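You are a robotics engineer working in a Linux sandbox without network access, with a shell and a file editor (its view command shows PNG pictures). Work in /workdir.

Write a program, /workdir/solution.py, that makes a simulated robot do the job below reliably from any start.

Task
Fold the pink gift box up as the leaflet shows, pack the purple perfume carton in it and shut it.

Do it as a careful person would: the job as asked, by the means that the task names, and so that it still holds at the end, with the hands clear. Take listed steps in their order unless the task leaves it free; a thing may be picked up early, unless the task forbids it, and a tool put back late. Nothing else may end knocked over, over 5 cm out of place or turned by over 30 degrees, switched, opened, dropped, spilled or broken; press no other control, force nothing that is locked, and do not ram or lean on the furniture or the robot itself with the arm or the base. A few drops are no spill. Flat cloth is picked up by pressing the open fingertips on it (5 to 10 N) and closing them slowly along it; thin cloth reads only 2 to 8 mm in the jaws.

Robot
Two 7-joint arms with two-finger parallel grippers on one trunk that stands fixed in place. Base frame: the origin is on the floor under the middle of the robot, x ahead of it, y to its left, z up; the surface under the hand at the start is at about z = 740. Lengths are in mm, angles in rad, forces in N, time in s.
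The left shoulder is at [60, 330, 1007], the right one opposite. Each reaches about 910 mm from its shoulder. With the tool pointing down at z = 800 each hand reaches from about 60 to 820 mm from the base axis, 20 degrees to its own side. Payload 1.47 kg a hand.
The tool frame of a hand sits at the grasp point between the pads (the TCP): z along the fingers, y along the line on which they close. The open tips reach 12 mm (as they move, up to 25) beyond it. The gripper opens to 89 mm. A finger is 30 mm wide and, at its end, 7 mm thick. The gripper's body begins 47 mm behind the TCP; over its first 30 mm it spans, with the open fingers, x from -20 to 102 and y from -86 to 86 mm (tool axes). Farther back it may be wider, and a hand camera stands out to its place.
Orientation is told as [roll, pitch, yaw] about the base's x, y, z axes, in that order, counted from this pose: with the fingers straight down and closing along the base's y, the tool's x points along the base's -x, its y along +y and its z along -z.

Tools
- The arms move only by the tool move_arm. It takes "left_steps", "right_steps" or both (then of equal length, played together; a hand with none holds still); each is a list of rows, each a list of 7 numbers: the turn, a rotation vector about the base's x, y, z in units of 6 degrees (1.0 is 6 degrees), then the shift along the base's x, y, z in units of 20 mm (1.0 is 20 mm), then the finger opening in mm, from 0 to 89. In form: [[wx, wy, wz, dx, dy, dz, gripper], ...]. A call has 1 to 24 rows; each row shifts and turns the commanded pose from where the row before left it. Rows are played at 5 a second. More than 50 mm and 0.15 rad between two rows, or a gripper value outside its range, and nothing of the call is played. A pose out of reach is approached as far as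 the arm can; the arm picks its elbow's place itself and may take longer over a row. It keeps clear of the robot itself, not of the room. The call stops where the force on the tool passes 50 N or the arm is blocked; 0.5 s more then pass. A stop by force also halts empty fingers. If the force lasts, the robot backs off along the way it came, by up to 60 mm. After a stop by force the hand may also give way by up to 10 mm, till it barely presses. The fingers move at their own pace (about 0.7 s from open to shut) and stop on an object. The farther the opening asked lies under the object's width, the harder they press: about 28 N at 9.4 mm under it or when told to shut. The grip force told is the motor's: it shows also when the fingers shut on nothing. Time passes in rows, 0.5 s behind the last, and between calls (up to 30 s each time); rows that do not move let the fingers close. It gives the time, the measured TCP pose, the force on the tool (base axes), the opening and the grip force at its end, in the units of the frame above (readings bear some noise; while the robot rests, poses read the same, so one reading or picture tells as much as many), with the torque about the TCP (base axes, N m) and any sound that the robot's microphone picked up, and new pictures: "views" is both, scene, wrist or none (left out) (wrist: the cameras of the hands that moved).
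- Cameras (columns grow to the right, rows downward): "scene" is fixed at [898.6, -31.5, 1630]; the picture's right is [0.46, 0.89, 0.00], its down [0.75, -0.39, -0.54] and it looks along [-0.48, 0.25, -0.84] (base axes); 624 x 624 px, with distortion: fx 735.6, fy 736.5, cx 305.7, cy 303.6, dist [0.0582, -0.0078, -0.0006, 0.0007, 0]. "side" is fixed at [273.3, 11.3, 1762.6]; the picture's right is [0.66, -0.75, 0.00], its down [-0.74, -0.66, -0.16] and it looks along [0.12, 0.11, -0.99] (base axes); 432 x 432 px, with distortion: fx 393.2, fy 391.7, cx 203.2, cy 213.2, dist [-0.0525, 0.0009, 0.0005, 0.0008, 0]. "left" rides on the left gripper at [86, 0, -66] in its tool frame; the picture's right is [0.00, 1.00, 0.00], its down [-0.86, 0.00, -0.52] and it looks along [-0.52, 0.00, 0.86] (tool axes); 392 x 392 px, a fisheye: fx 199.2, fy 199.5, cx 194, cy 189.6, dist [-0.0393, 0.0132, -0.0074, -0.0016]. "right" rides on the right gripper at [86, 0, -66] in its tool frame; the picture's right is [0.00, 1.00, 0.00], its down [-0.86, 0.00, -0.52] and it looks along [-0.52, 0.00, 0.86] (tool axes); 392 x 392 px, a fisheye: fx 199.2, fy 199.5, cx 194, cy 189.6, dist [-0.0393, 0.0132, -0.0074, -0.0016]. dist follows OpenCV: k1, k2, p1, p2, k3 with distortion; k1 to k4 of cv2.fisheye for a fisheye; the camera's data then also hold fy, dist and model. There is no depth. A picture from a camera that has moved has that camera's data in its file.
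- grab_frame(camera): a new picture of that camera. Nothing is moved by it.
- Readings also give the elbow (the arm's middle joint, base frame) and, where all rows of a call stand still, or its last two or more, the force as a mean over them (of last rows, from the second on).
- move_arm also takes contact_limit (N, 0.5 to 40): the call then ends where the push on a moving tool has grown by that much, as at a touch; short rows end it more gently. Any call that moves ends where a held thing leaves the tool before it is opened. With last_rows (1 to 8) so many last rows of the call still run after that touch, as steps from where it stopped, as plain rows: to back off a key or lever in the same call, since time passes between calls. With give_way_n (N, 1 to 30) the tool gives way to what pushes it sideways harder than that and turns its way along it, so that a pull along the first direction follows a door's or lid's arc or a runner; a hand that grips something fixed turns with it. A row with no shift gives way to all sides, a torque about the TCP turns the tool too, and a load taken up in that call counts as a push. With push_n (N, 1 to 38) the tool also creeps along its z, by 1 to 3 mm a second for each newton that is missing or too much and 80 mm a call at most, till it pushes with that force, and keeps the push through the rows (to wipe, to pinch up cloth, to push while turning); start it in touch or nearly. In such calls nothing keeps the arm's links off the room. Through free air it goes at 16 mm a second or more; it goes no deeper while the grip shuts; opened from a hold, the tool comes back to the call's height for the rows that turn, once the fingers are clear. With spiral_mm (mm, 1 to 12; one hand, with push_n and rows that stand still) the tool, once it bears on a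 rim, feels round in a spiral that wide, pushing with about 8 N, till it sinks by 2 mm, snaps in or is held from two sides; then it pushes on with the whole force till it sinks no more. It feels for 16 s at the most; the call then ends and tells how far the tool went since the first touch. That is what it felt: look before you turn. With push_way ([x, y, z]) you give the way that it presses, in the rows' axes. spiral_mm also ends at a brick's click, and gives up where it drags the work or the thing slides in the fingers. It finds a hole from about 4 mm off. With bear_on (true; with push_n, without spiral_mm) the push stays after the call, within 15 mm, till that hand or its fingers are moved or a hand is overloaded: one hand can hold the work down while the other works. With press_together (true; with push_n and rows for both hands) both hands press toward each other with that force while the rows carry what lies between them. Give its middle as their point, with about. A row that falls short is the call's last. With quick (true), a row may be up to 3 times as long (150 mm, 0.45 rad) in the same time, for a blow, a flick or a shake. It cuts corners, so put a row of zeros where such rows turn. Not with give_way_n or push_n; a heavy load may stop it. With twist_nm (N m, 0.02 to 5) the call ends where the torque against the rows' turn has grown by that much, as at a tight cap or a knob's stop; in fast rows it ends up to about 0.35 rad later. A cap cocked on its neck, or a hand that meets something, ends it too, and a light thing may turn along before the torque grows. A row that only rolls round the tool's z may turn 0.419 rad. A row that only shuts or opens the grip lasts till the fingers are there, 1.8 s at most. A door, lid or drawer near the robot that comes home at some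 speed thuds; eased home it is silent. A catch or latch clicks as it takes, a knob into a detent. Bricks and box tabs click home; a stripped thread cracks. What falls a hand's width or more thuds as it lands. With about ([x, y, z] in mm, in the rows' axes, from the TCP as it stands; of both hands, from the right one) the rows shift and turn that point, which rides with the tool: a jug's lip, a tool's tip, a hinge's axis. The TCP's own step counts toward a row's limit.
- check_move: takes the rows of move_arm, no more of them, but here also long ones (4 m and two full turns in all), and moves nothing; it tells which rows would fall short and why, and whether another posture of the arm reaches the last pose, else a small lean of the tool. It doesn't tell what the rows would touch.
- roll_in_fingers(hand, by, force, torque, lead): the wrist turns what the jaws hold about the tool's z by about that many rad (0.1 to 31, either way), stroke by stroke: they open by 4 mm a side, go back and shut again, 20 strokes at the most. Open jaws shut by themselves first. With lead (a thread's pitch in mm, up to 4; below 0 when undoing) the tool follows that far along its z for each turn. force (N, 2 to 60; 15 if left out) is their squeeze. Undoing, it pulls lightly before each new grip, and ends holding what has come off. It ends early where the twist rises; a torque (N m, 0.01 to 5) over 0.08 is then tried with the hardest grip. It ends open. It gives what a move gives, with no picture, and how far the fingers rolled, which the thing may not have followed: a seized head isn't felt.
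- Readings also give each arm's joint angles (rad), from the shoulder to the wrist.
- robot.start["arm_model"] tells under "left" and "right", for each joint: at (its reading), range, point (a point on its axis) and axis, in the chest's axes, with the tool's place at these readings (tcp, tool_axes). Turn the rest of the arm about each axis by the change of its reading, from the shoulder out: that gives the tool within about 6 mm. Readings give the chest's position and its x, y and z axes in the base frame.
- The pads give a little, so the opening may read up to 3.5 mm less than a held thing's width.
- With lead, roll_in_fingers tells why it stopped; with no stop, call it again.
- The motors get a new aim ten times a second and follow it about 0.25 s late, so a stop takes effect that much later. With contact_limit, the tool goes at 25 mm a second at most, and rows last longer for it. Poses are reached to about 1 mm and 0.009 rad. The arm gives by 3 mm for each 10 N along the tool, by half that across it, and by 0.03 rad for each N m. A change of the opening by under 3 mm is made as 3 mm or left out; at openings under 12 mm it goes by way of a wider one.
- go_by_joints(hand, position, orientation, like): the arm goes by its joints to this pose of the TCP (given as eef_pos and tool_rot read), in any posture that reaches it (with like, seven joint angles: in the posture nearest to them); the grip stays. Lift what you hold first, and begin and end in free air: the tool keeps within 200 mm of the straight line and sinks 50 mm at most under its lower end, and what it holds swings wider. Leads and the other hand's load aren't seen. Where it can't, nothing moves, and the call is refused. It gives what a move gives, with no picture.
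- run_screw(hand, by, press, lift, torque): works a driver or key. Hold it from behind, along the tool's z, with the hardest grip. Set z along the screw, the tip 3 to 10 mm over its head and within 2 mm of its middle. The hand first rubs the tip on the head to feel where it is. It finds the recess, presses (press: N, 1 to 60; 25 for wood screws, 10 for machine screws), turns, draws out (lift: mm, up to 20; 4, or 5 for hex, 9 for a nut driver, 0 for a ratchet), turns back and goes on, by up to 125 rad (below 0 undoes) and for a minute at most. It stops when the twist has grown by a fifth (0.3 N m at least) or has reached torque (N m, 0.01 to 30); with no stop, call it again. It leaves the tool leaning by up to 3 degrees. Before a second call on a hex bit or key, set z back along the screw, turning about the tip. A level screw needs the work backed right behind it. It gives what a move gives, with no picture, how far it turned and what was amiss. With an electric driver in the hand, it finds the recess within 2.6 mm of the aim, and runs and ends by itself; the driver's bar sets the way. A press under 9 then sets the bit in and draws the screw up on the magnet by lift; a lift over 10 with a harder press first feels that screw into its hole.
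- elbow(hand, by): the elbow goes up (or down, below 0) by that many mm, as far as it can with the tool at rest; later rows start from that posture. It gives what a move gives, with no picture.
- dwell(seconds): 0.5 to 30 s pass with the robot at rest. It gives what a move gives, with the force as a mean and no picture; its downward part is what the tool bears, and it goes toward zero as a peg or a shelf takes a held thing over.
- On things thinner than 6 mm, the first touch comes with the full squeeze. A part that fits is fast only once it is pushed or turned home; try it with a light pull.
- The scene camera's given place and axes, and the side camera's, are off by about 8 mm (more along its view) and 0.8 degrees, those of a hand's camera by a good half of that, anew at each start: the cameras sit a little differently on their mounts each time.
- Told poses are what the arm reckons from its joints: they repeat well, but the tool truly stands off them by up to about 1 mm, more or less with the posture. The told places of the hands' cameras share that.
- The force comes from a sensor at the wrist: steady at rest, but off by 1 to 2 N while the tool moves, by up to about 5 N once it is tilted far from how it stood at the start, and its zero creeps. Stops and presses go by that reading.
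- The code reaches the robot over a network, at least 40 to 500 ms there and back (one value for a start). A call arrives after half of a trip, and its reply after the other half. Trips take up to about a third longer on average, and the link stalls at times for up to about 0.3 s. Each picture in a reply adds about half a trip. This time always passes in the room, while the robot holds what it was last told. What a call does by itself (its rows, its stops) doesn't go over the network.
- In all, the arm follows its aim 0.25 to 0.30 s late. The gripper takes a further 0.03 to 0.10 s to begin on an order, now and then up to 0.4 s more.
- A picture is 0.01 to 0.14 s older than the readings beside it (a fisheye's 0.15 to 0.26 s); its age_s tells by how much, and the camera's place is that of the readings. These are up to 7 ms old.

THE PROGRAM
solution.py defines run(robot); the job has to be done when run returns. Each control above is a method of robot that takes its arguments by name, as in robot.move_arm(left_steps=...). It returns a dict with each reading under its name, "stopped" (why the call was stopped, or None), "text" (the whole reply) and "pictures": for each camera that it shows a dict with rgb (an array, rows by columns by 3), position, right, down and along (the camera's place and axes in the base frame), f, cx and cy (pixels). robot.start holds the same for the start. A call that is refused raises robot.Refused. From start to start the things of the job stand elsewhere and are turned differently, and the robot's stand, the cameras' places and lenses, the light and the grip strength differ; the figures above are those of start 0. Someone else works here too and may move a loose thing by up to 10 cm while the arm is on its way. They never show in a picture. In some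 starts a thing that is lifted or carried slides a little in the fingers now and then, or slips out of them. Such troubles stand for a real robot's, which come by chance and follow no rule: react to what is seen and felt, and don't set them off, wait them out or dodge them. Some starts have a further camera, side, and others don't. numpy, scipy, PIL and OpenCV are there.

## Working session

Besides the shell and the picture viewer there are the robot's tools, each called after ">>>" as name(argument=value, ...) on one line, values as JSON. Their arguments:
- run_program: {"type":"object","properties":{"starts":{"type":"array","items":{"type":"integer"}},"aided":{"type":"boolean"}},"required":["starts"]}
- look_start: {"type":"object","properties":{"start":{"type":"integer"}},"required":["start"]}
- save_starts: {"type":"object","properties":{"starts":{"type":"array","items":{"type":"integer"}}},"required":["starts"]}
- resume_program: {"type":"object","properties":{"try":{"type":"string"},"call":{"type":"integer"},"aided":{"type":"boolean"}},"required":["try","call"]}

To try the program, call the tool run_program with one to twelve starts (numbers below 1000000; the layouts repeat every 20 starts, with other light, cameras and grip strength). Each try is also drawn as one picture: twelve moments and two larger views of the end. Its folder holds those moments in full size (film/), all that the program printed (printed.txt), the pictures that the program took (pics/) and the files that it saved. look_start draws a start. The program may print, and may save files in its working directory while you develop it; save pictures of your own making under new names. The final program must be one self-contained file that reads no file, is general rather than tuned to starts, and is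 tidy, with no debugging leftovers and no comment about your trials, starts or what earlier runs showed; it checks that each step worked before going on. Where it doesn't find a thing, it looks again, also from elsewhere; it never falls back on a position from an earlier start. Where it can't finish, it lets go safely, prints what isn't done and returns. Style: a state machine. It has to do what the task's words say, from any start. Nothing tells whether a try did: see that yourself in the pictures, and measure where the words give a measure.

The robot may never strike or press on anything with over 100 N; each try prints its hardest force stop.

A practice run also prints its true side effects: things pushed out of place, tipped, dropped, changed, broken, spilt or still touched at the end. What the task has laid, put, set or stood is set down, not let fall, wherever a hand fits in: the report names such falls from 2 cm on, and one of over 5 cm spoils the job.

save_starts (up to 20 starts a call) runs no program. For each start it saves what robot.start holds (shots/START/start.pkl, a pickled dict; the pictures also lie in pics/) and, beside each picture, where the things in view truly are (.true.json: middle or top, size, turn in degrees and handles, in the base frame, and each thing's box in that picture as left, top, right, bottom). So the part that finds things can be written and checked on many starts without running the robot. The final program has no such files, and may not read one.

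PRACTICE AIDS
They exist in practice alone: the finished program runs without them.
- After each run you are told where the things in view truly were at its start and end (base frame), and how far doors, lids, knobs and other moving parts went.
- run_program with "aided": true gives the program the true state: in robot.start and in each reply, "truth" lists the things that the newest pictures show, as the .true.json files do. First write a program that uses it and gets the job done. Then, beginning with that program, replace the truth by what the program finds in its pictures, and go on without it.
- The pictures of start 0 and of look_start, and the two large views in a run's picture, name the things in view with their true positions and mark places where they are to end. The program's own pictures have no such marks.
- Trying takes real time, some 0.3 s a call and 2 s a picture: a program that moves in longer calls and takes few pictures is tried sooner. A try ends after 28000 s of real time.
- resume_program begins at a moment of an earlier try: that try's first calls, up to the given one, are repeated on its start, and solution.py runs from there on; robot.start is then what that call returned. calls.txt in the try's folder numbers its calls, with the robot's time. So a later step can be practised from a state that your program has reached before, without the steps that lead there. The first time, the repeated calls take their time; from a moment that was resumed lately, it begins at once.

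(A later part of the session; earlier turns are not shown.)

```bash
cd /workdir; sed -n 1,430p dev/s_job.py
```

```text
# ---------------------------------------------------------------------------------------------- poses at the box

WORK = Place(490, 140, -90)     # where both hands reach all sides of the box


def rest_pose(box, hand):
    """Clear of the box, with all of it in the hand camera's view."""
    stand = Place(WORK.x, np.clip(box.y, 20, 230), -90)
    return stand.pose((SIDE[hand] * 190, -45, 225), lean(x=SIDE[hand] * 15), X * SIDE[hand])


def pad_pose(box, point, outward, camera, opening=42, tilt=8):
    """Open fingers that lean outward, with the tip of the outer one's pad at point."""
    along = -Z * cos(tilt) - outward * sin(tilt)
    outer = np.sign(tool_axes(along, camera)[:, 1] @ outward)
    return box.pose(point, along, camera, opening, offset=(0, outer * opening / 2, 0), floor=-1.5)


def under_tuck(box, x, z):
    return box.pose((x, 228, z), lean(x=-50), -Y)


def behind_tuck(box, angle):
    """The left fingers behind the tuck flap, when back wall, lid and flap stand at this angle."""
    y, z = 172 * vec(cos(angle), sin(angle)) + 17 * vec(sin(angle), -cos(angle))
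    return box.pose((-62, HALF_WIDTH + y, HINGE + z), lean(x=-50), -Y)


def lid_corner(box, angle, opening=0, back=0):
    """The left fingers round the lid's far corner, when back wall and lid stand at this angle."""
    up = vec(0, cos(angle), sin(angle))
    along = X * cos(40) - up * sin(40)
    tip = vec(-62, HALF_WIDTH, HINGE) + up * 146 - along * back
    return box.pose(tip, along, -X * sin(40) - up * cos(40), opening)


def on_back_wall(box, angle, gap=0):
    normal = vec(0, sin(angle), -cos(angle))
    point = vec(30, 51 + 48 * cos(angle), HINGE + 48 * sin(angle))
    return box.touch(point, normal, lean(5, 12), X, CARD / 2 + gap)


def on_front_wall(box, angle):
    """The right fingers on the outside of the front wall; only what lies within the wall's height touches it."""
    tilt, radius = np.interp(angle, (30, 70), (52, 40)), np.interp(angle, (30, 70), (33, 42))
    up, inward = vec(-cos(angle), sin(angle)), vec(sin(angle), cos(angle))
    back = np.linspace(0, 40, 81)
    across = np.interp(back, (0, 7), (4.5, 10.5))
    outline = np.vstack([np.outer(-back, (sin(tilt), -cos(tilt))) + np.outer(s * across, (cos(tilt), sin(tilt)))
                         for s in (-1, 1)])
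    depth = (outline[outline @ up + radius <= WALL] @ inward).max()
    y, z = up * radius - inward * (CARD / 2 + depth)
    return box.pose((40, y - HALF_WIDTH, HINGE + z), lean(y=-tilt), X)


def on_ear(box, s, end, angle, gap=0, shift=(0, 0, 0)):
    """Shut fingers on the outside of an ear: s is its side, end is -1 at the front wall and 1 at the back."""
    up, inward = vec(0, end * cos(88), sin(88)), vec(0, -end * sin(88), cos(88))
    outward, normal = X * s * cos(angle) + inward * sin(angle), X * s * sin(angle) - inward * cos(angle)
    if end < 0:
        along = lean(s * np.interp(angle, (-60, -20, 30, 90), (25, 42, 42, 35)),
                     np.interp(angle, (-60, 0, 60, 150), (-14, -8, -6, 2)))
    else:
        along = lean(s * np.interp(angle, (-60, -20, 30, 80, 130), (38, 45, 50, 50, 35)),
                     np.interp(angle, (-60, 0, 50, 90, 150), (20, 10, 0, -10, -17)))
    point = vec(s * 90, end * HALF_WIDTH, HINGE) + up * 16 + outward * 33 + vec(*shift)
    return box.touch(point, normal, along, -Y, CARD / 2 + gap)


def scoop_pose(box, s, x, z, slope, opening):
    """Fingers that point inward and down by slope, with the lower one's tip at (x, z) on side s."""
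    along, normal = vec(-s * cos(slope), 0, -sin(slope)), vec(-s * sin(slope), 0, cos(slope))
    tip = vec(s * x, -18, z) + normal * opening / 2 - along * 3.9
    return box.pose(tip, along * cos(15) + Y * sin(15), Y, opening)


def round_inner_wall(box, s, wall, slope, opening=8, radius=24, below=4):
    """Fingers loosely round an inner wall that stands at slope, while its outer wall stands at wall."""
    x = HALF_LENGTH + 59 * cos(wall) + radius * cos(slope) + below * sin(slope)
    z = HINGE + 59 * sin(wall) + radius * sin(slope) - below * cos(slope)
    return scoop_pose(box, s, x, z, slope, opening)


def fork_pose(box, s, x, z, opening=0, tilt=0):
    """Fingers astride a side wall, with the inner one's pad at (x, z) on side s."""
    tip = vec(s * x, 0, z) + vec(s * cos(tilt), 0, -sin(tilt)) * opening / 2
    return box.pose(tip, lean(x=s * tilt), -Y, opening)


def on_wing(box, s, angle, lid, gap=0, shift=(0, 0, 0)):
    """Shut fingers on the outside of a lid wing; lid counts from upright toward shut."""
    up, inward = vec(0, -sin(lid), cos(lid)), vec(0, -cos(lid), -sin(lid))
    outward, normal = X * s * cos(angle) + inward * sin(angle), X * s * sin(angle) - inward * cos(angle)
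    along = lean(s * np.interp(angle, (90, 180), (60, 52)), np.interp(angle, (0, 60, 120, 180), (20, 0, -28, -42)))
    point = vec(s * 82, HALF_WIDTH, HINGE + WALL) + up * 48 + outward * 31 + vec(*shift)
    return box.touch(point, normal, along, X * s, CARD / 2 + gap)


def on_lid(lid, short_of_edge, off=CARD / 2):
    """(y, z) of a point on the outside of the lid."""
    radius = LID - short_of_edge
    return vec(HALF_WIDTH - radius * sin(lid) + off * cos(lid), HINGE + WALL + radius * cos(lid) + off * sin(lid))


def on_tuck(lid, tuck, radius, off=CARD / 2):
    """(y, z) of a point on the outside of the tuck flap."""
    angle = lid + tuck
    return on_lid(lid, 0, 0) + radius * vec(-sin(angle), cos(angle)) + off * vec(cos(angle), sin(angle))


def round_tuck(box, lid, tuck, opening=0, radius=12):
    angle = lid + tuck
    return box.pose((-25, *on_tuck(lid, tuck, radius, 0)), vec(0, sin(angle), -cos(angle)), -X, opening)


def rear_finger(box, point, pitch, opening):
    """The left hand over the lid, with the tip of its rear finger at point (y, z)."""
    middle = point - opening / 2 * vec(cos(pitch), sin(pitch))
    along = vec(0, sin(pitch), -cos(pitch)) * cos(6) + X * sin(6)
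    return box.pose((15, *middle), along, -X, opening, offset=(15, 0, 0))


def astride_edge(box, lid, tuck, further):
    """The rear finger on the lid and the front one on the tuck flap, both set further back by so much."""
    rear = on_lid(lid, 38)
    span = rear - on_tuck(lid, tuck, 27)
    return rear_finger(box, rear + vec(further, 0), np.degrees(np.arctan2(span[1], span[0])), np.linalg.norm(span))


def before_front_wall(box, shift=(0, 0, 0)):
    return box.touch(vec(42, -56, 42) + vec(*shift), -Y, lean(55, -8), -Y)


def behind_back_wall(box, shift=(0, 0, 0)):
    return box.touch(vec(18, 53.5, 40) + vec(*shift), Y, lean(45, 10), Y)


def over_carton(place, height, opening):
    """The fingers on either long side of a carton at this place."""
    return place.pose((0, 0, height), -Z, X, opening)


# Where and how a finger holds the base down: spot, the fingers' direction, the camera's side, force.
Hold = namedtuple("Hold", "spot along camera force")
HOLD_BACK_WALL = Hold((25, 76), lean(-20, 20), X, 32)
HOLD_BASE = Hold((10, -5), lean(30, -35), X, 25)
HOLD_FROM_LEFT = Hold((-26, 24), lean(-25, -6), -Y, 24)


def hold_pose(box, hold, height, shift=(0, 0, 0)):
    return box.pose(vec(*hold.spot, 0) + vec(*shift), hold.along, hold.camera, floor=height)


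# ---------------------------------------------------------------------------------------------- the job

class Job:
    """The state machine. Each state first checks its own goal against what was last seen.

    If the goal is met, it names the next state. If not, it acts and names none: the hands then go to rest,
    look at the box, and the same state is entered again.
    """

    TRIES = 4

    def __init__(self, robot):
        self.rig = Rig(robot)
        self.eyes = Eyes(robot, self.rig)
        self.box = self.carton = None
        self.folds = dict.fromkeys(FLAPS, 0.0)
        self.unsure = set()
        self.locked = set()
        self.calibrated = False
        self.states = {
            "find the things": self.find_things,
            "clear the carton away": self.clear_carton,
            "turn the blank": self.turn_blank,
            "crease the back wall": self.crease_back,
            "raise the lid": self.raise_lid,
            "move to the work place": self.move_blank,
            "fold the back wall": self.fold_back_wall,
            "fold the front wall": self.fold_front_wall,
            "fold the right ears": lambda: self.fold_ears("right", "fold the left ears"),
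            "fold the left ears": lambda: self.fold_ears("left", "fold the left side"),
            "fold the left side": lambda: self.fold_side("left", "fold the right side"),
            "fold the right side": lambda: self.fold_side("right", "fold the right wing"),
            "fold the right wing": lambda: self.fold_wing("right", "fold the left wing"),
            "fold the left wing": lambda: self.fold_wing("left", "fold the tuck flap"),
            "fold the tuck flap": self.fold_tuck,
            "pack the carton": self.pack_carton,
            "shut the lid": self.shut_lid,
        }

    def run(self, state="find the things"):
        tries = Counter()
        while state != "done":
            try:
                following = self.states[state]()
            except Setback as setback:
                print(f"{state}: {setback}")
                self.free_hands()
                following = None
            if following:
                state = following
                continue
            tries[state] += 1
            if tries[state] > self.TRIES or not self.take_stock():
                left = list(self.states)
                print("Not done: " + ", ".join(left[left.index(state):]) + ".")
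                return
        print("Done: the box is folded up, packed and shut.")

    # ------------------------------------------------------------------------------------------ looking

    def expect(self, folds):
        """Notes flaps that are about to be moved, with the angles at which they should come to rest."""
        self.folds.update(folds)
        self.unsure.update(folds)

    def look(self):
        """Brings the box's place and folds up to date from both hand cameras, from where they are."""
        seen = self.eyes.fit_box([self.eyes.view(hand) for hand in HANDS], self.box, self.folds, self.unsure)
        if seen is None:
            raise Setback("the box is not to be made out")
        self.box, self.folds = seen

    def confirm(self, mm=9):
        """Looks whether the box is still where the hand that has just taken hold of it took it to be."""
        planned = self.box
        self.look()
        if not self.box.near(planned, mm, 6):
            raise Setback("the box has moved")

    def take_stock(self):
        """Rests both hands and looks at the box, if need be from elsewhere; returns whether it was seen."""
        if self.box is None:
            return True
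        for shift in ((0, 0, 0), (-40, 40, 60), (30, -50, 60)):
            try:
                for hand in HANDS:
                    self.rest(hand, shift)
                self.look()
                self.unsure = set()
                return True
            except Setback as setback:
                print(f"looking at the box: {setback}")
                self.free_hands()
        return False

    def seek_carton(self):
        """Finds the carton from where the hands are, or else from above the table's right half."""
        self.carton = self.eyes.find_carton([self.eyes.view(hand) for hand in HANDS])
        for x, y in ((470, -170), (400, -260), (540, -80)):
            if self.carton is not None:
                return
            self.rig.travel("right", Place(x, y, 120).pose((0, 0, 230), -Z, X, 70))
            self.carton = self.eyes.find_carton([self.eyes.view("right")])
        if self.carton is None:
            raise Setback("the carton is not to be seen")

    # ------------------------------------------------------------------------------------------ hands

    def by(self, hand, shift, opening=None):
        """The commanded pose, shifted along the box's axes."""
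        return self.rig.shifted(hand, self.box.axes @ vec(*shift), opening)

    def rest(self, hand, shift=(0, 0, 0)):
        pose = rest_pose(self.box, hand)
        self.rig.travel(hand, pose._replace(position=pose.position + vec(*shift)), roll_last=True)

    def withdraw(self, hand, up=12, back=130):
        """Lifts the fingers off and draws them back along their own direction."""
        rig = self.rig
        rig.move(hand, [rig.shifted(hand, Z * up), rig.shifted(hand, Z * up - rig.aim[hand].axes[:, 2] * back)])

    def free_hands(self):
        """Lets go of everything and lifts the hands clear, after a step that went wrong."""
        rig = self.rig
        for hand in sorted(HANDS, key=lambda hand: -rig.tip(hand)[2]):
            try:
                if rig.width[hand] > 1.5:
                    rig.move(hand, rig.shifted(hand, opening=min(89, round(rig.width[hand]) + 28)), settle=3)
                if rig.tip(hand)[2] < TABLE + 180:
                    self.withdraw(hand, back=90)
                    rig.move(hand, rig.shifted(hand, Z * max(0.0, TABLE + 170 - rig.tip(hand)[2])))
            except Setback as setback:
                print(f"freeing the {hand} hand: {setback}")

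    def hold(self, hand, hold):
        """Sets a finger on the card and keeps pressing on it, then checks where the box is."""
        rig, box = self.rig, self.box
        rig.travel(hand, hold_pose(box, hold, 0, -hold.along * 130))
        rig.move(hand, hold_pose(box, hold, 0, -hold.along * 45 + Z * 25))
        way = [hold_pose(box, hold, 30), hold_pose(box, hold, CARD + 3)]
        if rig.move(hand, way, mm=10, contact_limit=12) and rig.tip(hand)[2] > TABLE + 22:
            raise Setback("the finger met something above the base")
        rig.press_down(hand, hold.force, bear_on=True)
        self.confirm()

    def pinch(self, hand, pose):
        self.rig.move(hand, pose, settle=4)
        if not 1.8 < self.rig.width[hand] < 5.5:
            raise Setback(f"the {hand} fingers hold {self.rig.width[hand]:.1f} mm instead of one layer of card")

    def pinch_lid(self):
        """Takes the lid by its corner with the left hand; returns the angle at which the back wall stood."""
        box, angle = self.box, self.folds["back"]
        self.rig.travel("left", lid_corner(box, angle, 60, back=70))
        self.rig.move("left", lid_corner(box, angle, 60, back=4), mm=20, settle=1)
        self.pinch("left", lid_corner(box, angle))
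        self.confirm(16)
        self.box = box
        return angle

    def swing_lid(self, start, end, **options):
        count = 1 + int(abs(end - start) / 6)
        self.rig.move("left", [lid_corner(self.box, angle) for angle in steps(start, end, count)], settle=1, **options)

    def release_lid(self, angle):
        self.rig.move("left", lid_corner(self.box, angle, 50, back=2), settle=3)
        self.rig.move("left", lid_corner(self.box, angle, 50, back=75))

    def clamp(self, hand):
        """Holds the box by its front wall, then checks where it is."""
        s = SIDE[hand]
        along = lean(x=s * 15)

        def pose(back, opening):
            return self.box.pose(vec(s * 28, -HALF_WIDTH, 32) - along * back, along, X * s, opening)

        self.rig.travel(hand, pose(110, 30))
        self.rig.move(hand, pose(40, 30))
        if self.rig.move(hand, pose(0, 30), mm=10, contact_limit=8):
            raise Setback("the fingers met something above the front wall")
        self.pinch(hand, pose(0, 0))
        self.confirm()

    def unclamp(self, hand):
        self.rig.move(hand, self.rig.shifted(hand, opening=30), settle=2)
        self.withdraw(hand, up=0, back=110)

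    def peel(self, hand, edge, outward, camera, radius, first_push, strokes):
        """Lifts a flat edge by friction: a pad presses against it and follows its arc. Returns the angle reached."""
        rig, box = self.rig, self.box

        def pose(height):
            return pad_pose(box, vec(*edge, height) + outward * 7, outward, camera)

        def spoke(angle):
            return box.axes @ (outward * cos(angle) + Z * sin(angle))

        rig.travel(hand, pose(70))
        rig.move(hand, pose(8), settle=2)
        free = rig.force[hand]
        rig.move(hand, pose(-0.3), mm=4, settle=2, loaded=True)
        rig.push(hand, first_push, -spoke(0), rows=16)
        reached = 0
        for angle, rows, force in strokes:
            way = [rig.shifted(hand, radius * (spoke(a) - spoke(reached))) for a in steps(reached, angle, rows)]
            rig.move(hand, way, push_n=force, push_way=[float(v) for v in -spoke((reached + angle) / 2)])
            if np.linalg.norm(rig.force[hand] - free) < 2:
                break
            reached = angle
        return reached

    def pick_carton(self):
        """Takes the carton by its long sides and lifts it just off the table; returns the place it had."""
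        rig = self.rig

        def grasp_place():
            return Place(self.carton.x, self.carton.y, nearest(self.carton.yaw, 60, 180))

        for _ in range(3):
            place = grasp_place()
            rig.travel("right", over_carton(place, 130, 78))
            self.seek_carton()
            if grasp_place().near(place, 25, 25) and np.linalg.norm(rig.tip("right")[:2] - place.origin[:2]) < 10:
                break
        else:
            raise Setback("the carton is not where it was seen")
        place = grasp_place()
        rig.move("right", over_carton(place, 48, 78), mm=25)
        if rig.move("right", over_carton(place, GRIP_HEIGHT, 78), mm=10, contact_limit=6):
            raise Setback("the fingers came down on the carton")
        closing = over_carton(place, GRIP_HEIGHT, 50)
        rig.move("right", closing._replace(opening=60.0))
        rig.move("right", closing._replace(opening=GRIP), settle=3)
        if abs(rig.width["right"] - CARTON[1]) > 2.5:
            raise Setback(f"the fingers hold {rig.width['right']:.0f} mm instead of the carton")
        self.carry_carton([over_carton(place, GRIP_HEIGHT + 10, GRIP)], mm=5)
        return place

    def carry_carton(self, way, mm=25):
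        """Carries the carton along a way. If the arm is stopped with it, it is set down there."""
        try:
            self.rig.move("right", way, mm=mm, settle=1, carrying=True)
        except Setback:
            if self.rig.width["right"] > GRIP + 1.5:
                self.set_carton_down()
            raise
        if self.rig.width["right"] < GRIP + 1.5:
            raise Setback("the carton has slipped out")

    def set_carton_down(self):
        rig = self.rig
        drop = rig.tip("right")[2] - TABLE - GRIP_HEIGHT + 4
        rig.move("right", rig.shifted("right", -Z * drop), mm=3, contact_limit=4)
        rig.move("right", rig.shifted("right", opening=60), settle=2)

    # ------------------------------------------------------------------------------------------ states

    def find_things(self):
        """Finds the blank, then learns from several views of it how the hand cameras really sit."""
        rig, eyes = self.rig, self.eyes
        if self.calibrated:
            self.seek_carton()
            return "clear the carton away"
        self.box = eyes.find_blank([eyes.view(camera) for camera in ("scene", *HANDS)])
        if self.box is None:
            for hand in HANDS:
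                rig.travel(hand, rest_pose(Place(450, 100, -90), hand))
                rig.move(hand, rig.shifted(hand, np.random.uniform(0, 70, 3)))
            raise Setback("the blank is not to be seen")
        views, middle = [], self.box.world((0, 50, 0))
        for hand in HANDS:
            s, shoulder = SIDE[hand], rig.arms[hand].shoulder
            out = (middle - shoulder) * vec(1, 1, 0)
            stand = Place(*(shoulder + out * min(1.0, 600 / np.linalg.norm(out)))[:2], -90)
            aside = Place(500, np.clip(stand.y + s * 330, -230, 520), -90)
```

```bash
cd /workdir; sed -n 430,850p dev/s_job.py
```

```text
            aside = Place(500, np.clip(stand.y + s * 330, -230, 520), -90)
            rig.travel(OTHER[hand], aside.pose((0, 0, 220), -Z, Y), roll_last=True)
            for camera, height in ((-Y, 180), (-s * X, 110), (Y, 180), (s * X, 110)):
                rig.travel(hand, stand.pose((0, 0, height), -Z, camera), roll_last=True)
                views.append(eyes.view(hand))
            rig.move(hand, rig.shifted(hand, Z * 90))
            self.rest(hand)
        box = eyes.calibrate(views, self.box)
        if box is None:
            raise Setback("the views of the blank do not agree")
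        self.box, self.calibrated = box, True

    def clear_carton(self):
        """Sets the carton aside where it lies in the way of the right hand's work."""
        self.seek_carton()
        carton = self.carton
        spread = (CARTON[0] * abs(sin(carton.yaw)) + CARTON[1] * abs(cos(carton.yaw))) / 2
        if carton.y + spread < WORK.y - 330:
            return "turn the blank"
        blank_side = self.box.world([(204.6, -50, 0), (204.6, 50, 0), (126.7, 190, 0), (82, 258, 0)])[:, 1].min()
        place = self.pick_carton()
        aside = Place(min(place.x, WORK.x), min(WORK.y - 345, blank_side - 15) - spread, place.yaw)
        self.carry_carton([over_carton(aside, GRIP_HEIGHT + 10, GRIP)])
        self.set_carton_down()
        self.withdraw("right", up=0)

    def workable(self, box):
        """Whether the arms reach all that the first folds need, with the blank at this place."""
        left = (hold_pose(box, HOLD_BACK_WALL, 6), under_tuck(box, -160, 120), under_tuck(box, -105, 6),
                behind_tuck(box, 40), behind_tuck(box, 118), lid_corner(box, 48, 60, back=20))
        right = (pad_pose(box, (30, -114, 0), -Y, X), hold_pose(box, HOLD_BASE, 6))
        cramped = np.linalg.norm((box.origin - self.rig.arms["right"].shoulder)[:2]) < 440
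        return (-125 < nearest(box.yaw, -90) < -30 and not cramped and all(map(self.rig.arms["left"].reaches, left))
                and all(map(self.rig.arms["right"].reaches, right)))

    def turn_blank(self):
        """Slides and turns the flat blank under two fingertips until both arms can work on it."""
        rig, box = self.rig, self.box
        if self.folds["back"] > 6 or self.workable(box):
            return "crease the back wall"
        yaw = nearest(box.yaw, -90)
        goal_yaw = np.clip(yaw, -85, -68)
        outline = vec((204.6, 50, 0), (204.6, -50, 0), (82, 258, 0), (-82, 258, 0), (-204.6, 50, 0))
        growth = (outline @ turn(Z, goal_yaw)[0]).max() - (outline @ box.axes[0]).max()
        goal_x = max(box.x - max(growth, 0) - 30, WORK.x - 90)
        shift = 1.2 * vec(goal_x - box.x, np.clip(WORK.y - box.y, -40, 40), 0)
        spin = np.clip(2 * (goal_yaw - yaw), -100, 100)          # the card follows about half of the hand's turn
        azimuth = nearest(yaw + 90 + spin / 2, -100, 180) - spin / 2

        def pose(part, height, sway=0):
            at = box.origin + shift * part + Y * sway
            return Place(at[0], at[1], azimuth + spin * part).pose((0, 0, height), -Z, X, 89, floor=-10)

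        rig.travel("left", pose(0, 90))
        rig.move("left", pose(0, 7), settle=1)
        rig.push("left", 12, -Z, rows=6)
        legs = max(1, int(np.ceil(abs(spin) / 9)))
        for first in range(1, legs + 1, 4):                      # swaying keeps the card sliding, so it turns easily
            height = rig.tip("left")[2] - TABLE
            way = [pose(leg / legs, height, 0 if leg == legs else -20 * (-1) ** leg)
                   for leg in range(first, min(first + 4, legs + 1))]
            rig.move("left", way, mm=8, push_n=12)
        self.withdraw("left", back=90)
        self.box = Place(box.x + shift[0] / 1.2, box.y + shift[1] / 1.2, yaw + 0.45 * spin)

    def crease_back(self):
        """Holds the back wall down and lifts the front edge, which sets a slight fold between them."""
        if self.folds["back"] > 6:
            return "raise the lid"
        self.hold("left", HOLD_BACK_WALL)
        self.expect({"back": 11})
        self.peel("right", (30, -HALF_WIDTH - WALL), -Y, X, 2 * HALF_WIDTH + WALL, 13,
                  ((1.5, 4, 10), (15, 5, 10), (30, 5, 10), (44, 5, 10)))
        height = self.rig.tip("right")[2] - TABLE
        self.rig.move("right", self.by("right", (0, -60, -0.4 * height)), mm=10)
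        self.rig.move("right", self.by("right", (0, -20, 80)))
        self.withdraw("left")

    def raise_lid(self):
        """Holds the base, slips a finger under the tuck flap and swings lid and back wall up and over."""
        rig = self.rig
        if self.folds["back"] > 35:
            return "move to the work place"
        if self.folds["back"] < 5:
            return "crease the back wall"
        self.hold("right", HOLD_BASE)
        box = self.box
        self.expect({"back": 51})
        rig.travel("left", under_tuck(box, -160, 120))
        rig.move("left", under_tuck(box, -112, 15), settle=1)
        rig.move("left", [under_tuck(box, -105, 6), under_tuck(box, -72, 6), behind_tuck(box, 13)], mm=10)
        rig.move("left", [behind_tuck(box, angle) for angle in steps(13, 118, 18)], settle=2)
        rig.move("left", [behind_tuck(box, angle) for angle in steps(118, 40, 8)])
        rig.move("left", self.by("left", (-90, 0, 30)))
        self.withdraw("right")

    def move_blank(self):
        """Takes the blank by its lid to the place where both hands reach all of it."""
        start = self.box
        if start.near(WORK, 15, 5):
            return "fold the back wall"
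        angle = self.pinch_lid()
        steep, rest = max(angle, 72), max(angle, 66)
        self.expect({"back": rest})
        self.swing_lid(angle, steep)
        yaw = nearest(start.yaw, WORK.yaw)
        stations = [(start.x, start.y, yaw), *steps((start.x, start.y, yaw), (start.x, WORK.y, WORK.yaw), 6),
                    (WORK.x, WORK.y, WORK.yaw)]
        way = [lid_corner(Place(*station, lift=4), steep) for station in stations]
        self.box = WORK
        self.rig.move("left", way + [lid_corner(WORK, steep)], mm=12, rad=0.06, carrying=True)
        if angle < 60:                                           # the lid has to stand steeper to stay within reach
            self.swing_lid(steep, 125, loaded=True)
            steep = 125
        self.swing_lid(steep, rest)
        self.release_lid(rest)

    def fold_back_wall(self):
        """Folds the back wall nearly flat onto the base, so that it springs back to upright."""
        rig = self.rig
        if self.folds["back"] > 80:
            return "fold the front wall"
        if not self.box.near(WORK, 30, 10):
            return "move to the work place"
        box = self.box
        angle = self.pinch_lid()
        self.expect({"back": 90, "left back ear": -30, "right back ear": -30})
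        self.swing_lid(angle, 140, loaded=True)
        rig.travel("right", box.pose((50, 50, 130), lean(5, 12), X))
        rig.move("right", on_back_wall(box, 137, gap=10))
        rig.move("right", [on_back_wall(box, angle) for angle in (137, 142, 146)], loaded=True)
        self.swing_lid(140, 152, loaded=True)
        rig.move("right", [on_back_wall(box, angle) for angle in (150, 154, 158)], settle=1, loaded=True)
        rig.press_down("right", 28, slant=0.2, rows=16, drift=box.axes @ vec(0, -7, 0))
        rig.move("right", [self.by("right", (0, 15, 45)), self.by("right", (60, 50, 140))], mm=15)
        rig.move("right", box.pose((260, 0, 220), -Z, X))
        self.swing_lid(152, 90)
        self.release_lid(90)

    def fold_front_wall(self):
        """Tips the box back to get a finger under the front wall, then folds that wall nearly flat."""
        rig = self.rig
        if self.folds["front"] > 72:
            return "fold the right ears"
        if not self.box.near(WORK, 35, 12):
            return "move to the work place"
        box = self.box

        def at_front_edge(y, z):
            return box.pose((40, y, z), lean(y=-52), X)

        if self.folds["front"] < 20:
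            angle = self.pinch_lid()
            rig.travel("right", at_front_edge(-150, 40))
            self.swing_lid(angle, angle - 30)
            rig.move("right", at_front_edge(-125, 9), settle=1)
            rig.move("right", at_front_edge(-83, 6.5), mm=10)
            self.swing_lid(angle - 30, angle - 12)
            self.release_lid(angle - 12)
            rig.move("left", self.by("left", (-30, -100, 20), opening=0))
            self.box = Place(*box.world((0, 8, 0))[:2], box.yaw)
            self.expect({"front": 25})
        rig.travel("left", hold_pose(self.box, HOLD_FROM_LEFT, 0, (-44, -39, 150)))
        rig.move("left", hold_pose(self.box, HOLD_FROM_LEFT, 0, (0, -14, 38)), settle=1)
        rig.move("left", hold_pose(self.box, HOLD_FROM_LEFT, CARD + 1), mm=4, settle=1)
        rig.press_down("left", HOLD_FROM_LEFT.force, bear_on=True)
        self.confirm(16)
        box = self.box
        if self.folds["front"] < 12:
            raise Setback("the finger is not under the front wall")
        if rig.tip("right")[2] > TABLE + 50:
            rig.travel("right", at_front_edge(-150, 40))
            rig.move("right", at_front_edge(-125, 9))
        self.expect({"front": 92, "left front ear": -40, "right front ear": -40})
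        rig.move("right", [on_front_wall(box, angle) for angle in steps(35, 156, 20)], settle=1, loaded=True)
        rig.press_down("right", 28, slant=0.2, rows=16, drift=box.axes @ vec(0, 6, 0))
        way = [on_front_wall(box, angle) for angle in steps(156, 70, 5)]
        rig.move("right", way + [box.pose((60, -150, 100), lean(y=-40), X)])
        self.withdraw("left")

    def fold_ears(self, hand, following):
        """Sweeps each ear in until it lies against its wall, from where it springs back to square."""
        rig, s = self.rig, SIDE[hand]
        ears = [(end, name) for end, name in ((1, f"{hand} back ear"), (-1, f"{hand} front ear"))
                if self.folds[name] < 65]
        if not ears:
            return following
        self.hold(OTHER[hand], Hold((-s * 12, -3), lean(x=-s * 15), -Y, 22))
        box = self.box
        for end, name in ears:
            first = -60 if self.folds[name] < 20 else -10
            self.expect({name: 85})
            rig.travel(hand, on_ear(box, s, end, first, 10, (s * 110, end * 10, 70)))
            rig.move(hand, [on_ear(box, s, end, first, 10, (s * 10, end * 15, 50)), on_ear(box, s, end, first, 10)],
                     mm=25)
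            rig.move(hand, [on_ear(box, s, end, angle) for angle in steps(first, 168, 17)], settle=2)
            way = [on_ear(box, s, end, angle) for angle in (140, 120, 100, 80)]
            rig.move(hand, way + [on_ear(box, s, end, 80, 0, (s * 60, 0, 55))])
        self.withdraw(OTHER[hand])

    def fold_side(self, hand, following):
        """Raises a side wall, and rolls its inner wall over the ears until the tabs sit in their slots."""
        s = SIDE[hand]
        wall, top, inner = (f"{hand} {part}" for part in ("wall", "top", "inner"))
        if hand in self.locked and self.folds[wall] > 80 and self.folds[top] + self.folds[inner] > 150:
            return following
        self.hold(OTHER[hand], Hold((-s * 42, -3), lean(x=-s * 22), -s * X, 22))
        if self.folds[wall] < 25:
            if not self.locked:
                self.seat_ears(hand)
            for _ in range(3):
                if self.folds[inner] > 14:
                    break
                self.expect({inner: 25})
                self.peel(hand, (s * 204.6, 0), X * s, Y, 55, 7, ((6, 4, 7), (20, 4, 8), (40, 5, 9), (60, 5, 9)))
                self.rig.move(hand, [self.by(hand, (s * 20, 0, 2)), self.by(hand, (s * 50, 0, -2))], mm=12)
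                self.rig.move(hand, self.by(hand, (0, 0, 70)))
                self.rest(hand)
                self.confirm()
            if self.folds[inner] <= 14:
                raise Setback("the inner wall's edge does not come up")
            self.expect({wall: 40, inner: 24})
            self.raise_side(hand)
            self.rest(hand)
            self.confirm()
            if self.folds[wall] < 25:
                raise Setback("the side wall has not stayed up")
        self.expect({wall: 90, top: 93, inner: 87})
        self.roll_in(hand)

    def seat_ears(self, hand):
        """Presses both ears down and draws them together, which brings the long walls upright."""
        rig, s = self.rig, SIDE[hand]

        def pose(height, opening):
            return self.box.pose((s * 92, 0, height), lean(x=s * 10), X * s, opening)

        rig.travel(hand, pose(110, 80))
        rig.move(hand, pose(64, 80), settle=1)
        rig.move(hand, pose(51, 80), mm=4, settle=2, loaded=True)
        rig.move(hand, [pose(*step) for step in np.linspace((51, 76), (47.5, 52), 7)], settle=2, loaded=True)
        rig.move(hand, [pose(70, 52), pose(120, 52)], mm=15)

    def raise_side(self, hand):
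        """Scoops up the inner wall and leads it in a loose grip, so that the outer wall folds at its foot."""
        rig, box, s = self.rig, self.box, SIDE[hand]
        rig.travel(hand, scoop_pose(box, s, 260, 110, 50, 42))
        rig.move(hand, scoop_pose(box, s, 222, 25, 50, 42), settle=2)
        rig.move(hand, [scoop_pose(box, s, x, 6, 50, 42) for x in (212, 188)], mm=8)
        rig.move(hand, round_inner_wall(box, s, 10, 52, 42, below=1.5), mm=6)
        rig.move(hand, [round_inner_wall(box, s, 10, 52, opening, below=min(4, 1.5 + (42 - opening) / 12))
                        for opening in (34, 26, 18, 12, 8)], settle=2)
        rig.move(hand, [round_inner_wall(box, s, wall, np.interp(wall, (10, 50, 96), (52, 70, 88)),
                                         radius=np.interp(wall, (10, 96), (24, 29)))
                        for wall in steps(10, 96, 17)], settle=2, loaded=True)
        rig.move(hand, [round_inner_wall(box, s, wall, slope, radius=30) for wall, slope in steps((96, 88), (50, 76), 6)])
        rig.move(hand, round_inner_wall(box, s, 50, 76, 30, radius=30, below=15), settle=2)
        rig.move(hand, [round_inner_wall(box, s, 50, 76, 30, radius=75, below=15), scoop_pose(box, s, 250, 130, 90, 30)])

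    def roll_in(self, hand):
        rig, s = self.rig, SIDE[hand]

        def fork(*pose):
            return fork_pose(self.box, s, *pose)

        # Shut fingers push the wall upright and wipe over it, close to the crease, so that its top folds first.
        rig.travel(hand, fork(240, 130))
        rig.move(hand, [fork(185, 100, 0, 8), fork(175, 55, 0, 10)], settle=1)
        rig.move(hand, [fork(152, 55, 0, 10), fork(128, 66, 0, 8), fork(108, 70, 0, 4)], mm=8)
        wipe = ((95, 70.6), (89, 67.7), (85.5, 64.4), (79, 61.6), (72, 57.8), (71, 53.7), (71, 48.7), (71.7, 43))
        rig.move(hand, [fork(x, z) for x, z in wipe], mm=2.5, settle=1, loaded=True)
        rig.move(hand, [fork(72, 52), fork(76, 64)], mm=5, settle=1)

        # The outer finger keeps the wall upright, while the inner one takes the inner wall down.
        rig.move(hand, [fork(77, 64, opening) for opening in (15, 30, 45, 60)], settle=2)
        rig.move(hand, fork(77, 64, 60, 25), settle=1)
        stations = ((77, 64, 60, 25), (62, 63, 37, 25), (56, 42, 41, 10), (56, 25, 41, 0), (64, 13, 32, 0))
        for start, end in zip(stations, stations[1:]):
            rig.move(hand, [fork(*step) for step in steps(start, end, 6)], settle=2, loaded=True)

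        # With the box free to settle between the fingers, a pinch low down brings the tabs over their slots.
        self.withdraw(OTHER[hand])
        self.rest(OTHER[hand])
        clicks = rig.clicks
        for opening in (24, 15, 0):
            rig.move(hand, fork(min(96 - opening, 89.75 - opening / 2), 10, opening), settle=4, loaded=True)
        if rig.width[hand] > 10.8:
            rig.move(hand, [fork(89.75 - opening / 2 - opening / 8, 12, opening) for opening in (30, 50, 70)], settle=3)
            raise Setback("the inner wall does not go home")
        rig.move(hand, fork(74.75, 10, 30), settle=3)
        rig.move(hand, fork(74.75, 75, 30))

        # A press on the wall's top drives the tabs in.
        rig.move(hand, fork(88, 75), settle=2)
        rig.move(hand, fork(88, 62), settle=1)
        for force in (10, 20, 28):
            rig.press_down(hand, force, slant=0.25)
        if rig.clicks > clicks or self.box.local(rig.tip(hand))[2] < 57.5:
            self.locked.add(hand)
        self.withdraw(hand, back=80)

    def fold_wing(self, hand, following):
        """Sweeps a lid wing in until it lies against the lid, from where it springs back to square."""
        rig, s, name = self.rig, SIDE[hand], f"{hand} wing"
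        if self.folds[name] > 78:
            return following
        self.clamp(OTHER[hand])
        box, lid = self.box, self.lid_angle()
        self.expect({name: 95, "lid": self.folds["lid"]})
        rig.travel(hand, on_wing(box, s, 0, lid, 10, (s * 110, 0, 50)))
        rig.move(hand, [on_wing(box, s, 0, lid, 10, (s * 45, 0, 0)), on_wing(box, s, 0, lid, 10)], mm=25)
        stations = ((0, lid), (30, lid), (90, lid), (150, lid - 5), (180, lid - 12), (180, min(lid - 22, -26)))
        way = [on_wing(box, s, *step) for a, b in zip(stations, stations[1:]) for step in steps(a, b, 6)]
        rig.move(hand, way, settle=2, loaded=True)
        eased = (lid + stations[-1][1]) / 2
        way = [on_wing(box, s, angle, eased) for angle in (160, 140, 120, 100, 80, 60)]
        rig.move(hand, [on_wing(box, s, 180, eased - 5), *way, on_wing(box, s, 60, eased, 50)])
        rig.move(hand, self.by(hand, (s * 60, -30, 60)))
        self.unclamp(OTHER[hand])

    def lid_angle(self):
        """The lid's angle from upright toward shut."""
        return self.folds["back"] - 90 + self.folds["lid"]

    def fold_tuck(self):
        """Pinches the tuck flap and folds it; the lid is bent back with it, which opens the way for the carton."""
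        rig = self.rig
        if self.folds["tuck"] > 30 and self.lid_angle() < -15:
            return "pack the carton"
        self.clamp("right")
        box, lid, tuck = self.box, self.lid_angle(), self.folds["tuck"]
        self.expect({"lid": -29, "tuck": 46})
        rig.travel("left", round_tuck(box, lid, tuck, 60, radius=75))
        rig.move("left", round_tuck(box, lid, tuck, 60, radius=16), mm=20, settle=1)
        self.pinch("left", round_tuck(box, lid, tuck))
        stations = ((lid, tuck), (-35, max(tuck, 35)), (-60, 70), (-60, 92))
        way = [round_tuck(box, *step) for a, b in zip(stations, stations[1:]) for step in steps(a, b, 7)]
        rig.move("left", way, settle=2, loaded=True)
        rig.move("left", [round_tuck(box, *step) for step in steps(stations[-1], (-29, 46), 7)], settle=1)
        rig.move("left", round_tuck(box, -29, 46, 40, radius=15), settle=3)
        rig.move("left", round_tuck(box, -29, 46, 40, radius=80))
        self.unclamp("right")

    def packed(self):
        x, y, _ = self.box.local(self.carton.origin)
        return abs(x) < 24 and abs(y) < 24 and abs(nearest(self.carton.yaw - self.box.yaw, 0, 180)) < 20

    def pack_carton(self):
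        """Carries the carton low over the table, lifts it over the side wall and sets it down on the base."""
        self.seek_carton()
        if self.packed():
            return "shut the lid"
        self.pick_carton()
        box = self.box

        def pose(x, y, height):
            return box.pose((x, y, height), -Z, -X, GRIP)

        self.carry_carton([pose(215, -30, GRIP_HEIGHT + 10)])
        self.confirm_or_set_down()
        box = self.box
        self.carry_carton([pose(185, -30, 88), pose(0, -25, 88), pose(0, -6, 84)])
        self.carry_carton([pose(0, -6, 32)], mm=10)
        self.set_carton_down()
        self.rig.move("right", [self.by("right", (0, 0, 50)), self.by("right", (0, -30, 130))])

    def confirm_or_set_down(self):
        try:
            self.confirm()
        except Setback:
            self.set_carton_down()
            raise

    def shut_lid(self):
        """Brings the lid down with the tuck flap held bent, so that the flap goes in behind the front wall."""
        rig, box, lid = self.rig, self.box, self.lid_angle()
        if lid > 84:
            return "done"
        self.expect({"lid": 90, "tuck": 88})

        def pushing(angle, pitch, opening):
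            return rear_finger(box, on_lid(angle, np.interp(angle, (-20, 10, 40), (5, 22, 38))), pitch, opening)

        def push_lid(start, end):
            rig.move("left", [pushing(angle, np.interp(angle, (20, 57), (-8, -17)), 89)
                              for angle in steps(start, end, 1 + int((end - start) / 5))], settle=1)

        # While the lid stands steeply, a push on it would slide the box; the right fingers stop that.
        steep = lid < 25
        if steep:
            rig.travel("right", before_front_wall(box, (130, -25, 70)))
            rig.move("right", before_front_wall(box, (0, -14, 0)), mm=25)
            rig.move("right", before_front_wall(box), mm=4, settle=1)
        behind = on_lid(min(lid, 30), 5, off=18)
        rig.travel("left", rear_finger(box, behind + vec(0, 70), -8, 89))
        rig.move("left", rear_finger(box, behind, -8, 89), mm=20, settle=1)
        push_lid(min(lid, 30), 38)
        if steep:
            rig.move("right", [before_front_wall(box, (0, -14, 0)), before_front_wall(box, (150, -14, 110))])
        push_lid(38, 66)

        # The right fingers back the box up, while the left ones close over the lid's edge and bend the flap in.
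        rig.travel("right", behind_back_wall(box, (130, 20, 70)))
        rig.move("right", behind_back_wall(box, (0, 14, 0)), mm=25)
        rig.move("right", behind_back_wall(box), mm=4, settle=1)
        rig.move("left", [pushing(66, -17, opening) for opening in (80, 71, 61)], settle=2)
        for start, end in (((66, 40, 0), (58, 75, 2)), ((58, 75, 2), (54, 114, 4)), ((54, 114, 4), (73, 112, 4))):
            rig.move("left", [astride_edge(box, *step) for step in steps(start, end, 7)], settle=2, loaded=True)

        # The flap is behind the front wall now; the rear finger alone presses the lid home.
        rig.move("left", [pushing(72, *step) for step in steps((24, 43), (15, 70), 5)], settle=2, loaded=True)
        way = [pushing(*step, 70) for step in steps((72, 15), (86, 8), 5)]
        rig.move("left", way + [pushing(angle, 8, 70) for angle in (88, 90, 92, 93.5)], settle=2, loaded=True)
        rig.move("right", [behind_back_wall(box, (0, 14, 0)), behind_back_wall(box, (130, 20, 70))])
        self.rest("right")
        rig.move("left", [pushing(angle, 8, 70) for angle in steps(92, 50, 11)])
        rig.move("left", self.by("left", (-30, 0, 70)))


def run(robot):
    Job(robot).run()
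```

```bash
cd /workdir; cat dev/s_dev.py; cat dev/ev.py; cat dev/looks.py; cat dev/build; cat dev/lg; cat dev/x_cal.py
```

```text
# ============================================================================================== DEV HARNESS
import pickle, time, traceback, os
np.set_printoptions(precision=1, suppress=True, linewidth=200)
_log = open("log.txt", "w"); _trace = open("trace.txt", "w"); _rec = open("looks.pkl", "wb")
_t0 = time.time(); G = {"clock": 0, "calls": 0, "job": None, "state": "", "truth": {}}
def print(*a):
    _log.write(f"{G['clock']:4.0f} " + " ".join(str(x) for x in a)[:230] + "\n"); _log.flush()
    _trace.write("# " + " ".join(str(x) for x in a)[:230] + "\n")
NAME = {"front wall": "front", "back wall": "back", "lid": "lid", "tuck flap": "tuck"}
for _h in HANDS:
    NAME.update({f"{_h} {a}": f"{_h} {b}" for a, b in (("front ear", "front ear"), ("back ear", "back ear"), ("lid wing", "wing"), ("outer wall", "wall"), ("wall top", "top"), ("inner wall", "inner"))})
SHORT = {n: (n[0].upper() + {"front ear": "fe", "back ear": "be", "wing": "w", "wall": "A", "top": "B", "inner": "C"}[n.split(" ", 1)[1]] if " " in n else n) for n in NAME.values()}
def things(rep):
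    t = rep.get("truth") or []
    t = t["things"] if isinstance(t, dict) and "things" in t else t
    if isinstance(t, dict): t = [x for v in t.values() for x in (v["things"] if isinstance(v, dict) else v)]
    return {x["name"].replace("pink gift box ", ""): x for x in t}
def true_box(T):
    b = T.get("pink gift box")
    if b is None: return None, {}
    folds = {NAME[n]: x["now"] for n, x in T.items() if n in NAME}
    return Place(*refine_truth(T)), folds
def refine_truth(T):
    b = T["pink gift box"]; return b["centre"][0], b["centre"][1], b["yaw"]
def show(folds, old=None):
    return " ".join(f"{SHORT[n]}={v:.0f}" for n, v in folds.items() if (abs(v) > 1.5 if old is None else abs(v - old.get(n, 0)) > 2.5))
class Spy:
    """Stands between the program and the robot, and logs."""
    def __init__(s, robot):
        s._r = robot; s.Refused = robot.Refused; s.start = dict(robot.start)
        if "arm_model" not in s.start:
            f = pickle.load(open("/workdir/shots/0/start.pkl", "rb")); s.start["arm_model"] = f["arm_model"]
            if "left_eef_pos" not in s.start:
                s.start.update(robot.dwell(seconds=0.5))
    def __getattr__(s, name):
        f = getattr(s._r, name)
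        def call(**kw):
            rep = f(**kw); G["calls"] += 1; G["clock"] = rep.get("clock", G["clock"])
            if name == "grab_frame": G["last"] = things(rep)
            job = G["job"]
            if "left_eef_pos" in rep and job is not None and job.box is not None:
                h = "left" if "left_steps" in kw or kw.get("hand") == "left" else "right"; b = job.box
                def tip(h):
                    R = Rotation.from_euler("xyz", rep[h + "_tool_rot"]).as_matrix() @ TOOL_AT_ZERO
                    return b.local(vec(*rep[h + "_eef_pos"]) + R[:, 2] * finger_reach(rep[h + "_grip_width"]))
                who = [fr.name for fr in traceback.extract_stack() if fr.name not in ("call", "<lambda>", "run", "move", "send", "states_spy")][-2:]
                _trace.write(f"c{G['calls']} {G['clock']:.1f} {'/'.join(who)} {h[0]} {tip(h)} F{vec(*rep[h + '_ft_force']) @ b.axes} w{rep[h + '_grip_width']:.1f} q{np.degrees(rep[h + '_joint angles']).round().astype(int)} | o {tip(OTHER[h])} F{vec(*rep[OTHER[h] + '_ft_force']) @ b.axes}" + (" STOP " + rep["stopped"][:90] if rep.get("stopped") else "") + "\n"); _trace.flush()
            for l in rep.get("text", "").splitlines():
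                if l.startswith("heard"): print("  ", l[:80])
            if rep.get("stopped") and "as was asked" not in rep["stopped"]: print("   stop:", rep["stopped"][:110])
            return rep
        return call
def record(kind, views, **kw):
    pickle.dump(dict(kind=kind, state=G["state"], clock=G["clock"], call=G["calls"], views=[v.raw for v in views], **kw), _rec); _rec.flush()
class Raw:
    pass
def grab(eyes, camera):
    rig = eyes.rig
    rep = eyes.robot.grab_frame(camera=camera)
    v = Raw(); v.raw = dict(camera=camera, pic=rep["pictures"][camera], truth=things(rep), position=dict(rig.position), axes=dict(rig.axes), width=dict(rig.width), elbow=dict(rig.elbow), joints=dict(rig.joints))
    return v
def merged(views):
    T = {}
    for v in views: T.update(v.raw["truth"])
    return T
class TruthEyes:
    def __init__(s, robot, rig): s.robot, s.rig = robot, rig; s.old = {}
    def view(s, camera): return grab(s, camera)
    def find_blank(s, views):
        record("blank", views); return true_box(merged(views))[0]
    def calibrate(s, views, box):
        record("calibrate", views, box=(box.x, box.y, box.yaw)); return true_box(merged(views[-1:]))[0] or box
    def fit_box(s, views, box, folds, unsure):
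        T = merged(views)
        if "pink gift box" not in T or any(n not in [NAME.get(k) for k in T] for n in unsure):
            T = {**grab(s, "scene").raw["truth"], **T}
        record("box", views, box=(box.x, box.y, box.yaw), folds=dict(folds), unsure=set(unsure), truth=T)
        b, f = true_box(T)
        if b is None: return None
        f = {**folds, **f}; tilt = T["pink gift box"]["tilt"]
        print(f"   look c{G['calls']} ({b.x:.0f},{b.y:.0f},{b.yaw:.0f}) d{box.local(b.origin)[:2].round()}" + (f" tilt {tilt}" if tilt else ""), show(f, s.old)); s.old = dict(f)
        return b, f
    def find_carton(s, views):
        T = merged(views); record("carton", views, truth=T); c = T.get("purple perfume carton")
        if c is None: return None
        key = (tuple(c["centre"]), c["yaw"], c["tilt"])
        if key != getattr(s, "c", None): print("   carton", *key)
        s.c = key
        return Place(*c["centre"][:2], c["yaw"])
def run(robot):
    global Eyes
    if MODE == "truth": Eyes = TruthEyes
    elif MODE == "eyes": Eyes = spy_eyes(Eyes)
    job = G["job"] = Job(Spy(robot))
    for name, f in list(job.states.items()):
        def states_spy(name=name, f=f):
            if G["state"] != name: G["state"] = name; print(f"== {name} c{G['calls']} real {time.time() - _t0:.0f}")
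            if name == STOP_AT: return "done"
            return f()
        job.states[name] = states_spy
    try:
        if RESUME: RESUME(job)
        else: job.run()
    except Exception:
        _log.write(traceback.format_exc()); _log.flush()
    _rec.close()
MODE, STOP_AT, RESUME = "truth", None, None
"""offline helpers for the vision"""
import sys,os,glob,time; sys.path.insert(0,'/workdir/dev')
from looks import *
exec(open('/workdir/dev/s_head.py').read()+open('/workdir/dev/s_eyes.py').read())
_d=open('/workdir/dev/s_dev.py').read(); exec(_d[_d.index('NAME = {'):_d.index('class Spy')])
np.set_printoptions(precision=1,suppress=True,linewidth=180)
class R: pass
def mkview(raw,eyes):
    r=R(); r.position,r.axes,r.width=raw['position'],raw['axes'],raw['width']
    v=View(raw['camera'],raw['pic'],r,eyes.mounts[raw['camera']]); v.rgb=raw['pic']['rgb']; return v
def overlay(v,box,folds,zoom=2,crop=None):
    im=np.clip(v.rgb*(170/np.percentile(v.rgb,90)),0,255); im[v.known<0.5]=im[v.known<0.5]*0.6+np.array([0,0,60])
    im=cv2.resize(im.astype(np.uint8),None,fx=zoom,fy=zoom,interpolation=cv2.INTER_CUBIC)
    sh=box_shape(box,folds); P=edge_points(v.faces(sh)); uv=v.project(P)
    d=v.depths(v.rays(uv),sh).min(0); vis=d>np.linalg.norm(P-v.position,axis=1)-4
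    n,s,ac,pl,no=v.find_edges(sh,hanging_on({'base'}),4); e=((uv[s]*ac).sum(-1)-pl)/no
    col={i:((0,255,0) if abs(x)<2.5 else (255,0,0)) for i,x in zip(s,e)}
    for i in np.flatnonzero(vis): cv2.circle(im,tuple(int(x) for x in (uv[i]+.5)*zoom-.5),1,col.get(i,(255,255,0)),-1)
    if crop: x0,y0,w=crop; im=im[y0*zoom:(y0+w)*zoom,x0*zoom:(x0+w)*zoom]
    return im
def calibrated(L):
    eyes=Eyes(None,None); c=[l for l in L if l['kind']=='calibrate'][-1]; i=L.index(c) if False else [k for k,l in enumerate(L) if l is c][0]
    raws=c['views']+(L[i+1]['views'] if len(c['views'])==8 else [])
    rest=[mkview(r,eyes) for r in raws[-2:]]
    b=eyes.find_blank(rest,Place(490,100,-90)); views=[mkview(r,eyes) for r in raws]
    b2=eyes.calibrate(views,b)
    return eyes,b,b2,views
import pickle, glob, numpy as np, cv2
def load(run):
    out=[]
    with open(f'/workdir/runs/{run}/looks.pkl','rb') as f:
        while True:
            try: out.append(pickle.load(f))
            except EOFError: break
    return out
def montage(ims,cols,name,scale=1):
    ims=[cv2.resize(i,None,fx=scale,fy=scale,interpolation=cv2.INTER_AREA if scale<1 else cv2.INTER_CUBIC) if scale!=1 else i for i in ims]
    ims+= [np.zeros_like(ims[0])]*(-len(ims)%cols)
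    cv2.imwrite(name,np.vstack([np.hstack(ims[i:i+cols]) for i in range(0,len(ims),cols)])[...,::-1])
#!/bin/bash
# build [eyes file] [extra python line]
cd /workdir/dev
{ cat s_head.py ${1:-s_eyes.py} s_job.py s_dev.py; echo "$2"; } > /workdir/solution.py
python3 -m py_compile /workdir/solution.py
#!/bin/bash
for d in $(ls -d /workdir/runs/*/ | tail -${1:-1}); do echo $d; cat $d/log.txt; done

import pickle, time
def run(robot):
    g = Rig(robot); out = []; log = open("log.txt", "w"); t0 = time.time()
    def things(rep):
        t = rep.get("truth") or []
        t = t["things"] if isinstance(t, dict) and "things" in t else t
        if isinstance(t, dict): t = [x for v in t.values() for x in (v["things"] if isinstance(v, dict) else v)]
        return {x["name"]: x for x in t}
    b = things(robot.start)["pink gift box"]; box = Place(*b["centre"][:2], b["yaw"])
    def shot(h, tag):
        rep = robot.grab_frame(camera=h)
        out.append(dict(tag=tag, hand=h, pic=rep["pictures"][h], truth=things(rep), keys=list(rep), position=dict(g.position), axes=dict(g.axes), width=dict(g.width), elbow=dict(g.elbow)))
        tb = things(rep).get("pink gift box", {}); tc = things(rep).get("purple perfume carton", {})
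        print(tag, h, rep.get("clock"), np.round(g.tip(h)), np.degrees(g.joints[h]).round(), np.round(g.elbow[h]), tb.get("centre"), tb.get("yaw"), tc.get("centre"), round(time.time() - t0), file=log, flush=True)
    sq = Place(box.x, box.y, -90)
    rest = lambda h: sq.pose((SIDE[h] * 220, -60, 200), -Z, -Y)
    for h in HANDS: g.travel(h, rest(h))
    for h in HANDS: shot(h, "rest")
    mid = box.world((0, 50, 0))
    for h in HANDS:
        s = SIDE[h]; sh = g.arms[h].shoulder; d = (mid - sh) * vec(1, 1, 0); at = sh + d * min(1, 600 / np.linalg.norm(d))
        o = OTHER[h]; g.travel(o, Place(box.x, np.clip(at[1] - SIDE[o] * 330, -230, 520), -90).pose((0, -60, 220), -Z, -Y))
        P = Place(at[0], at[1], -90)
        for tag, cam, z, tilt in (("front", -Y, 180, 0), ("in", -s * X, 110, 0), ("far", Y, 180, 0), ("out", s * X, 110, 0), ("lean", s * X, 150, 25)):
            g.travel(h, P.pose((s * tilt * 3, 0, z), lean(s * tilt, 0), cam)); g.move(h, g.aim[h]); shot(h, tag)
        g.travel(h, rest(h))
    pickle.dump(out, open("views.pkl", "wb"))
    print(out[0]["keys"], file=log, flush=True)
```

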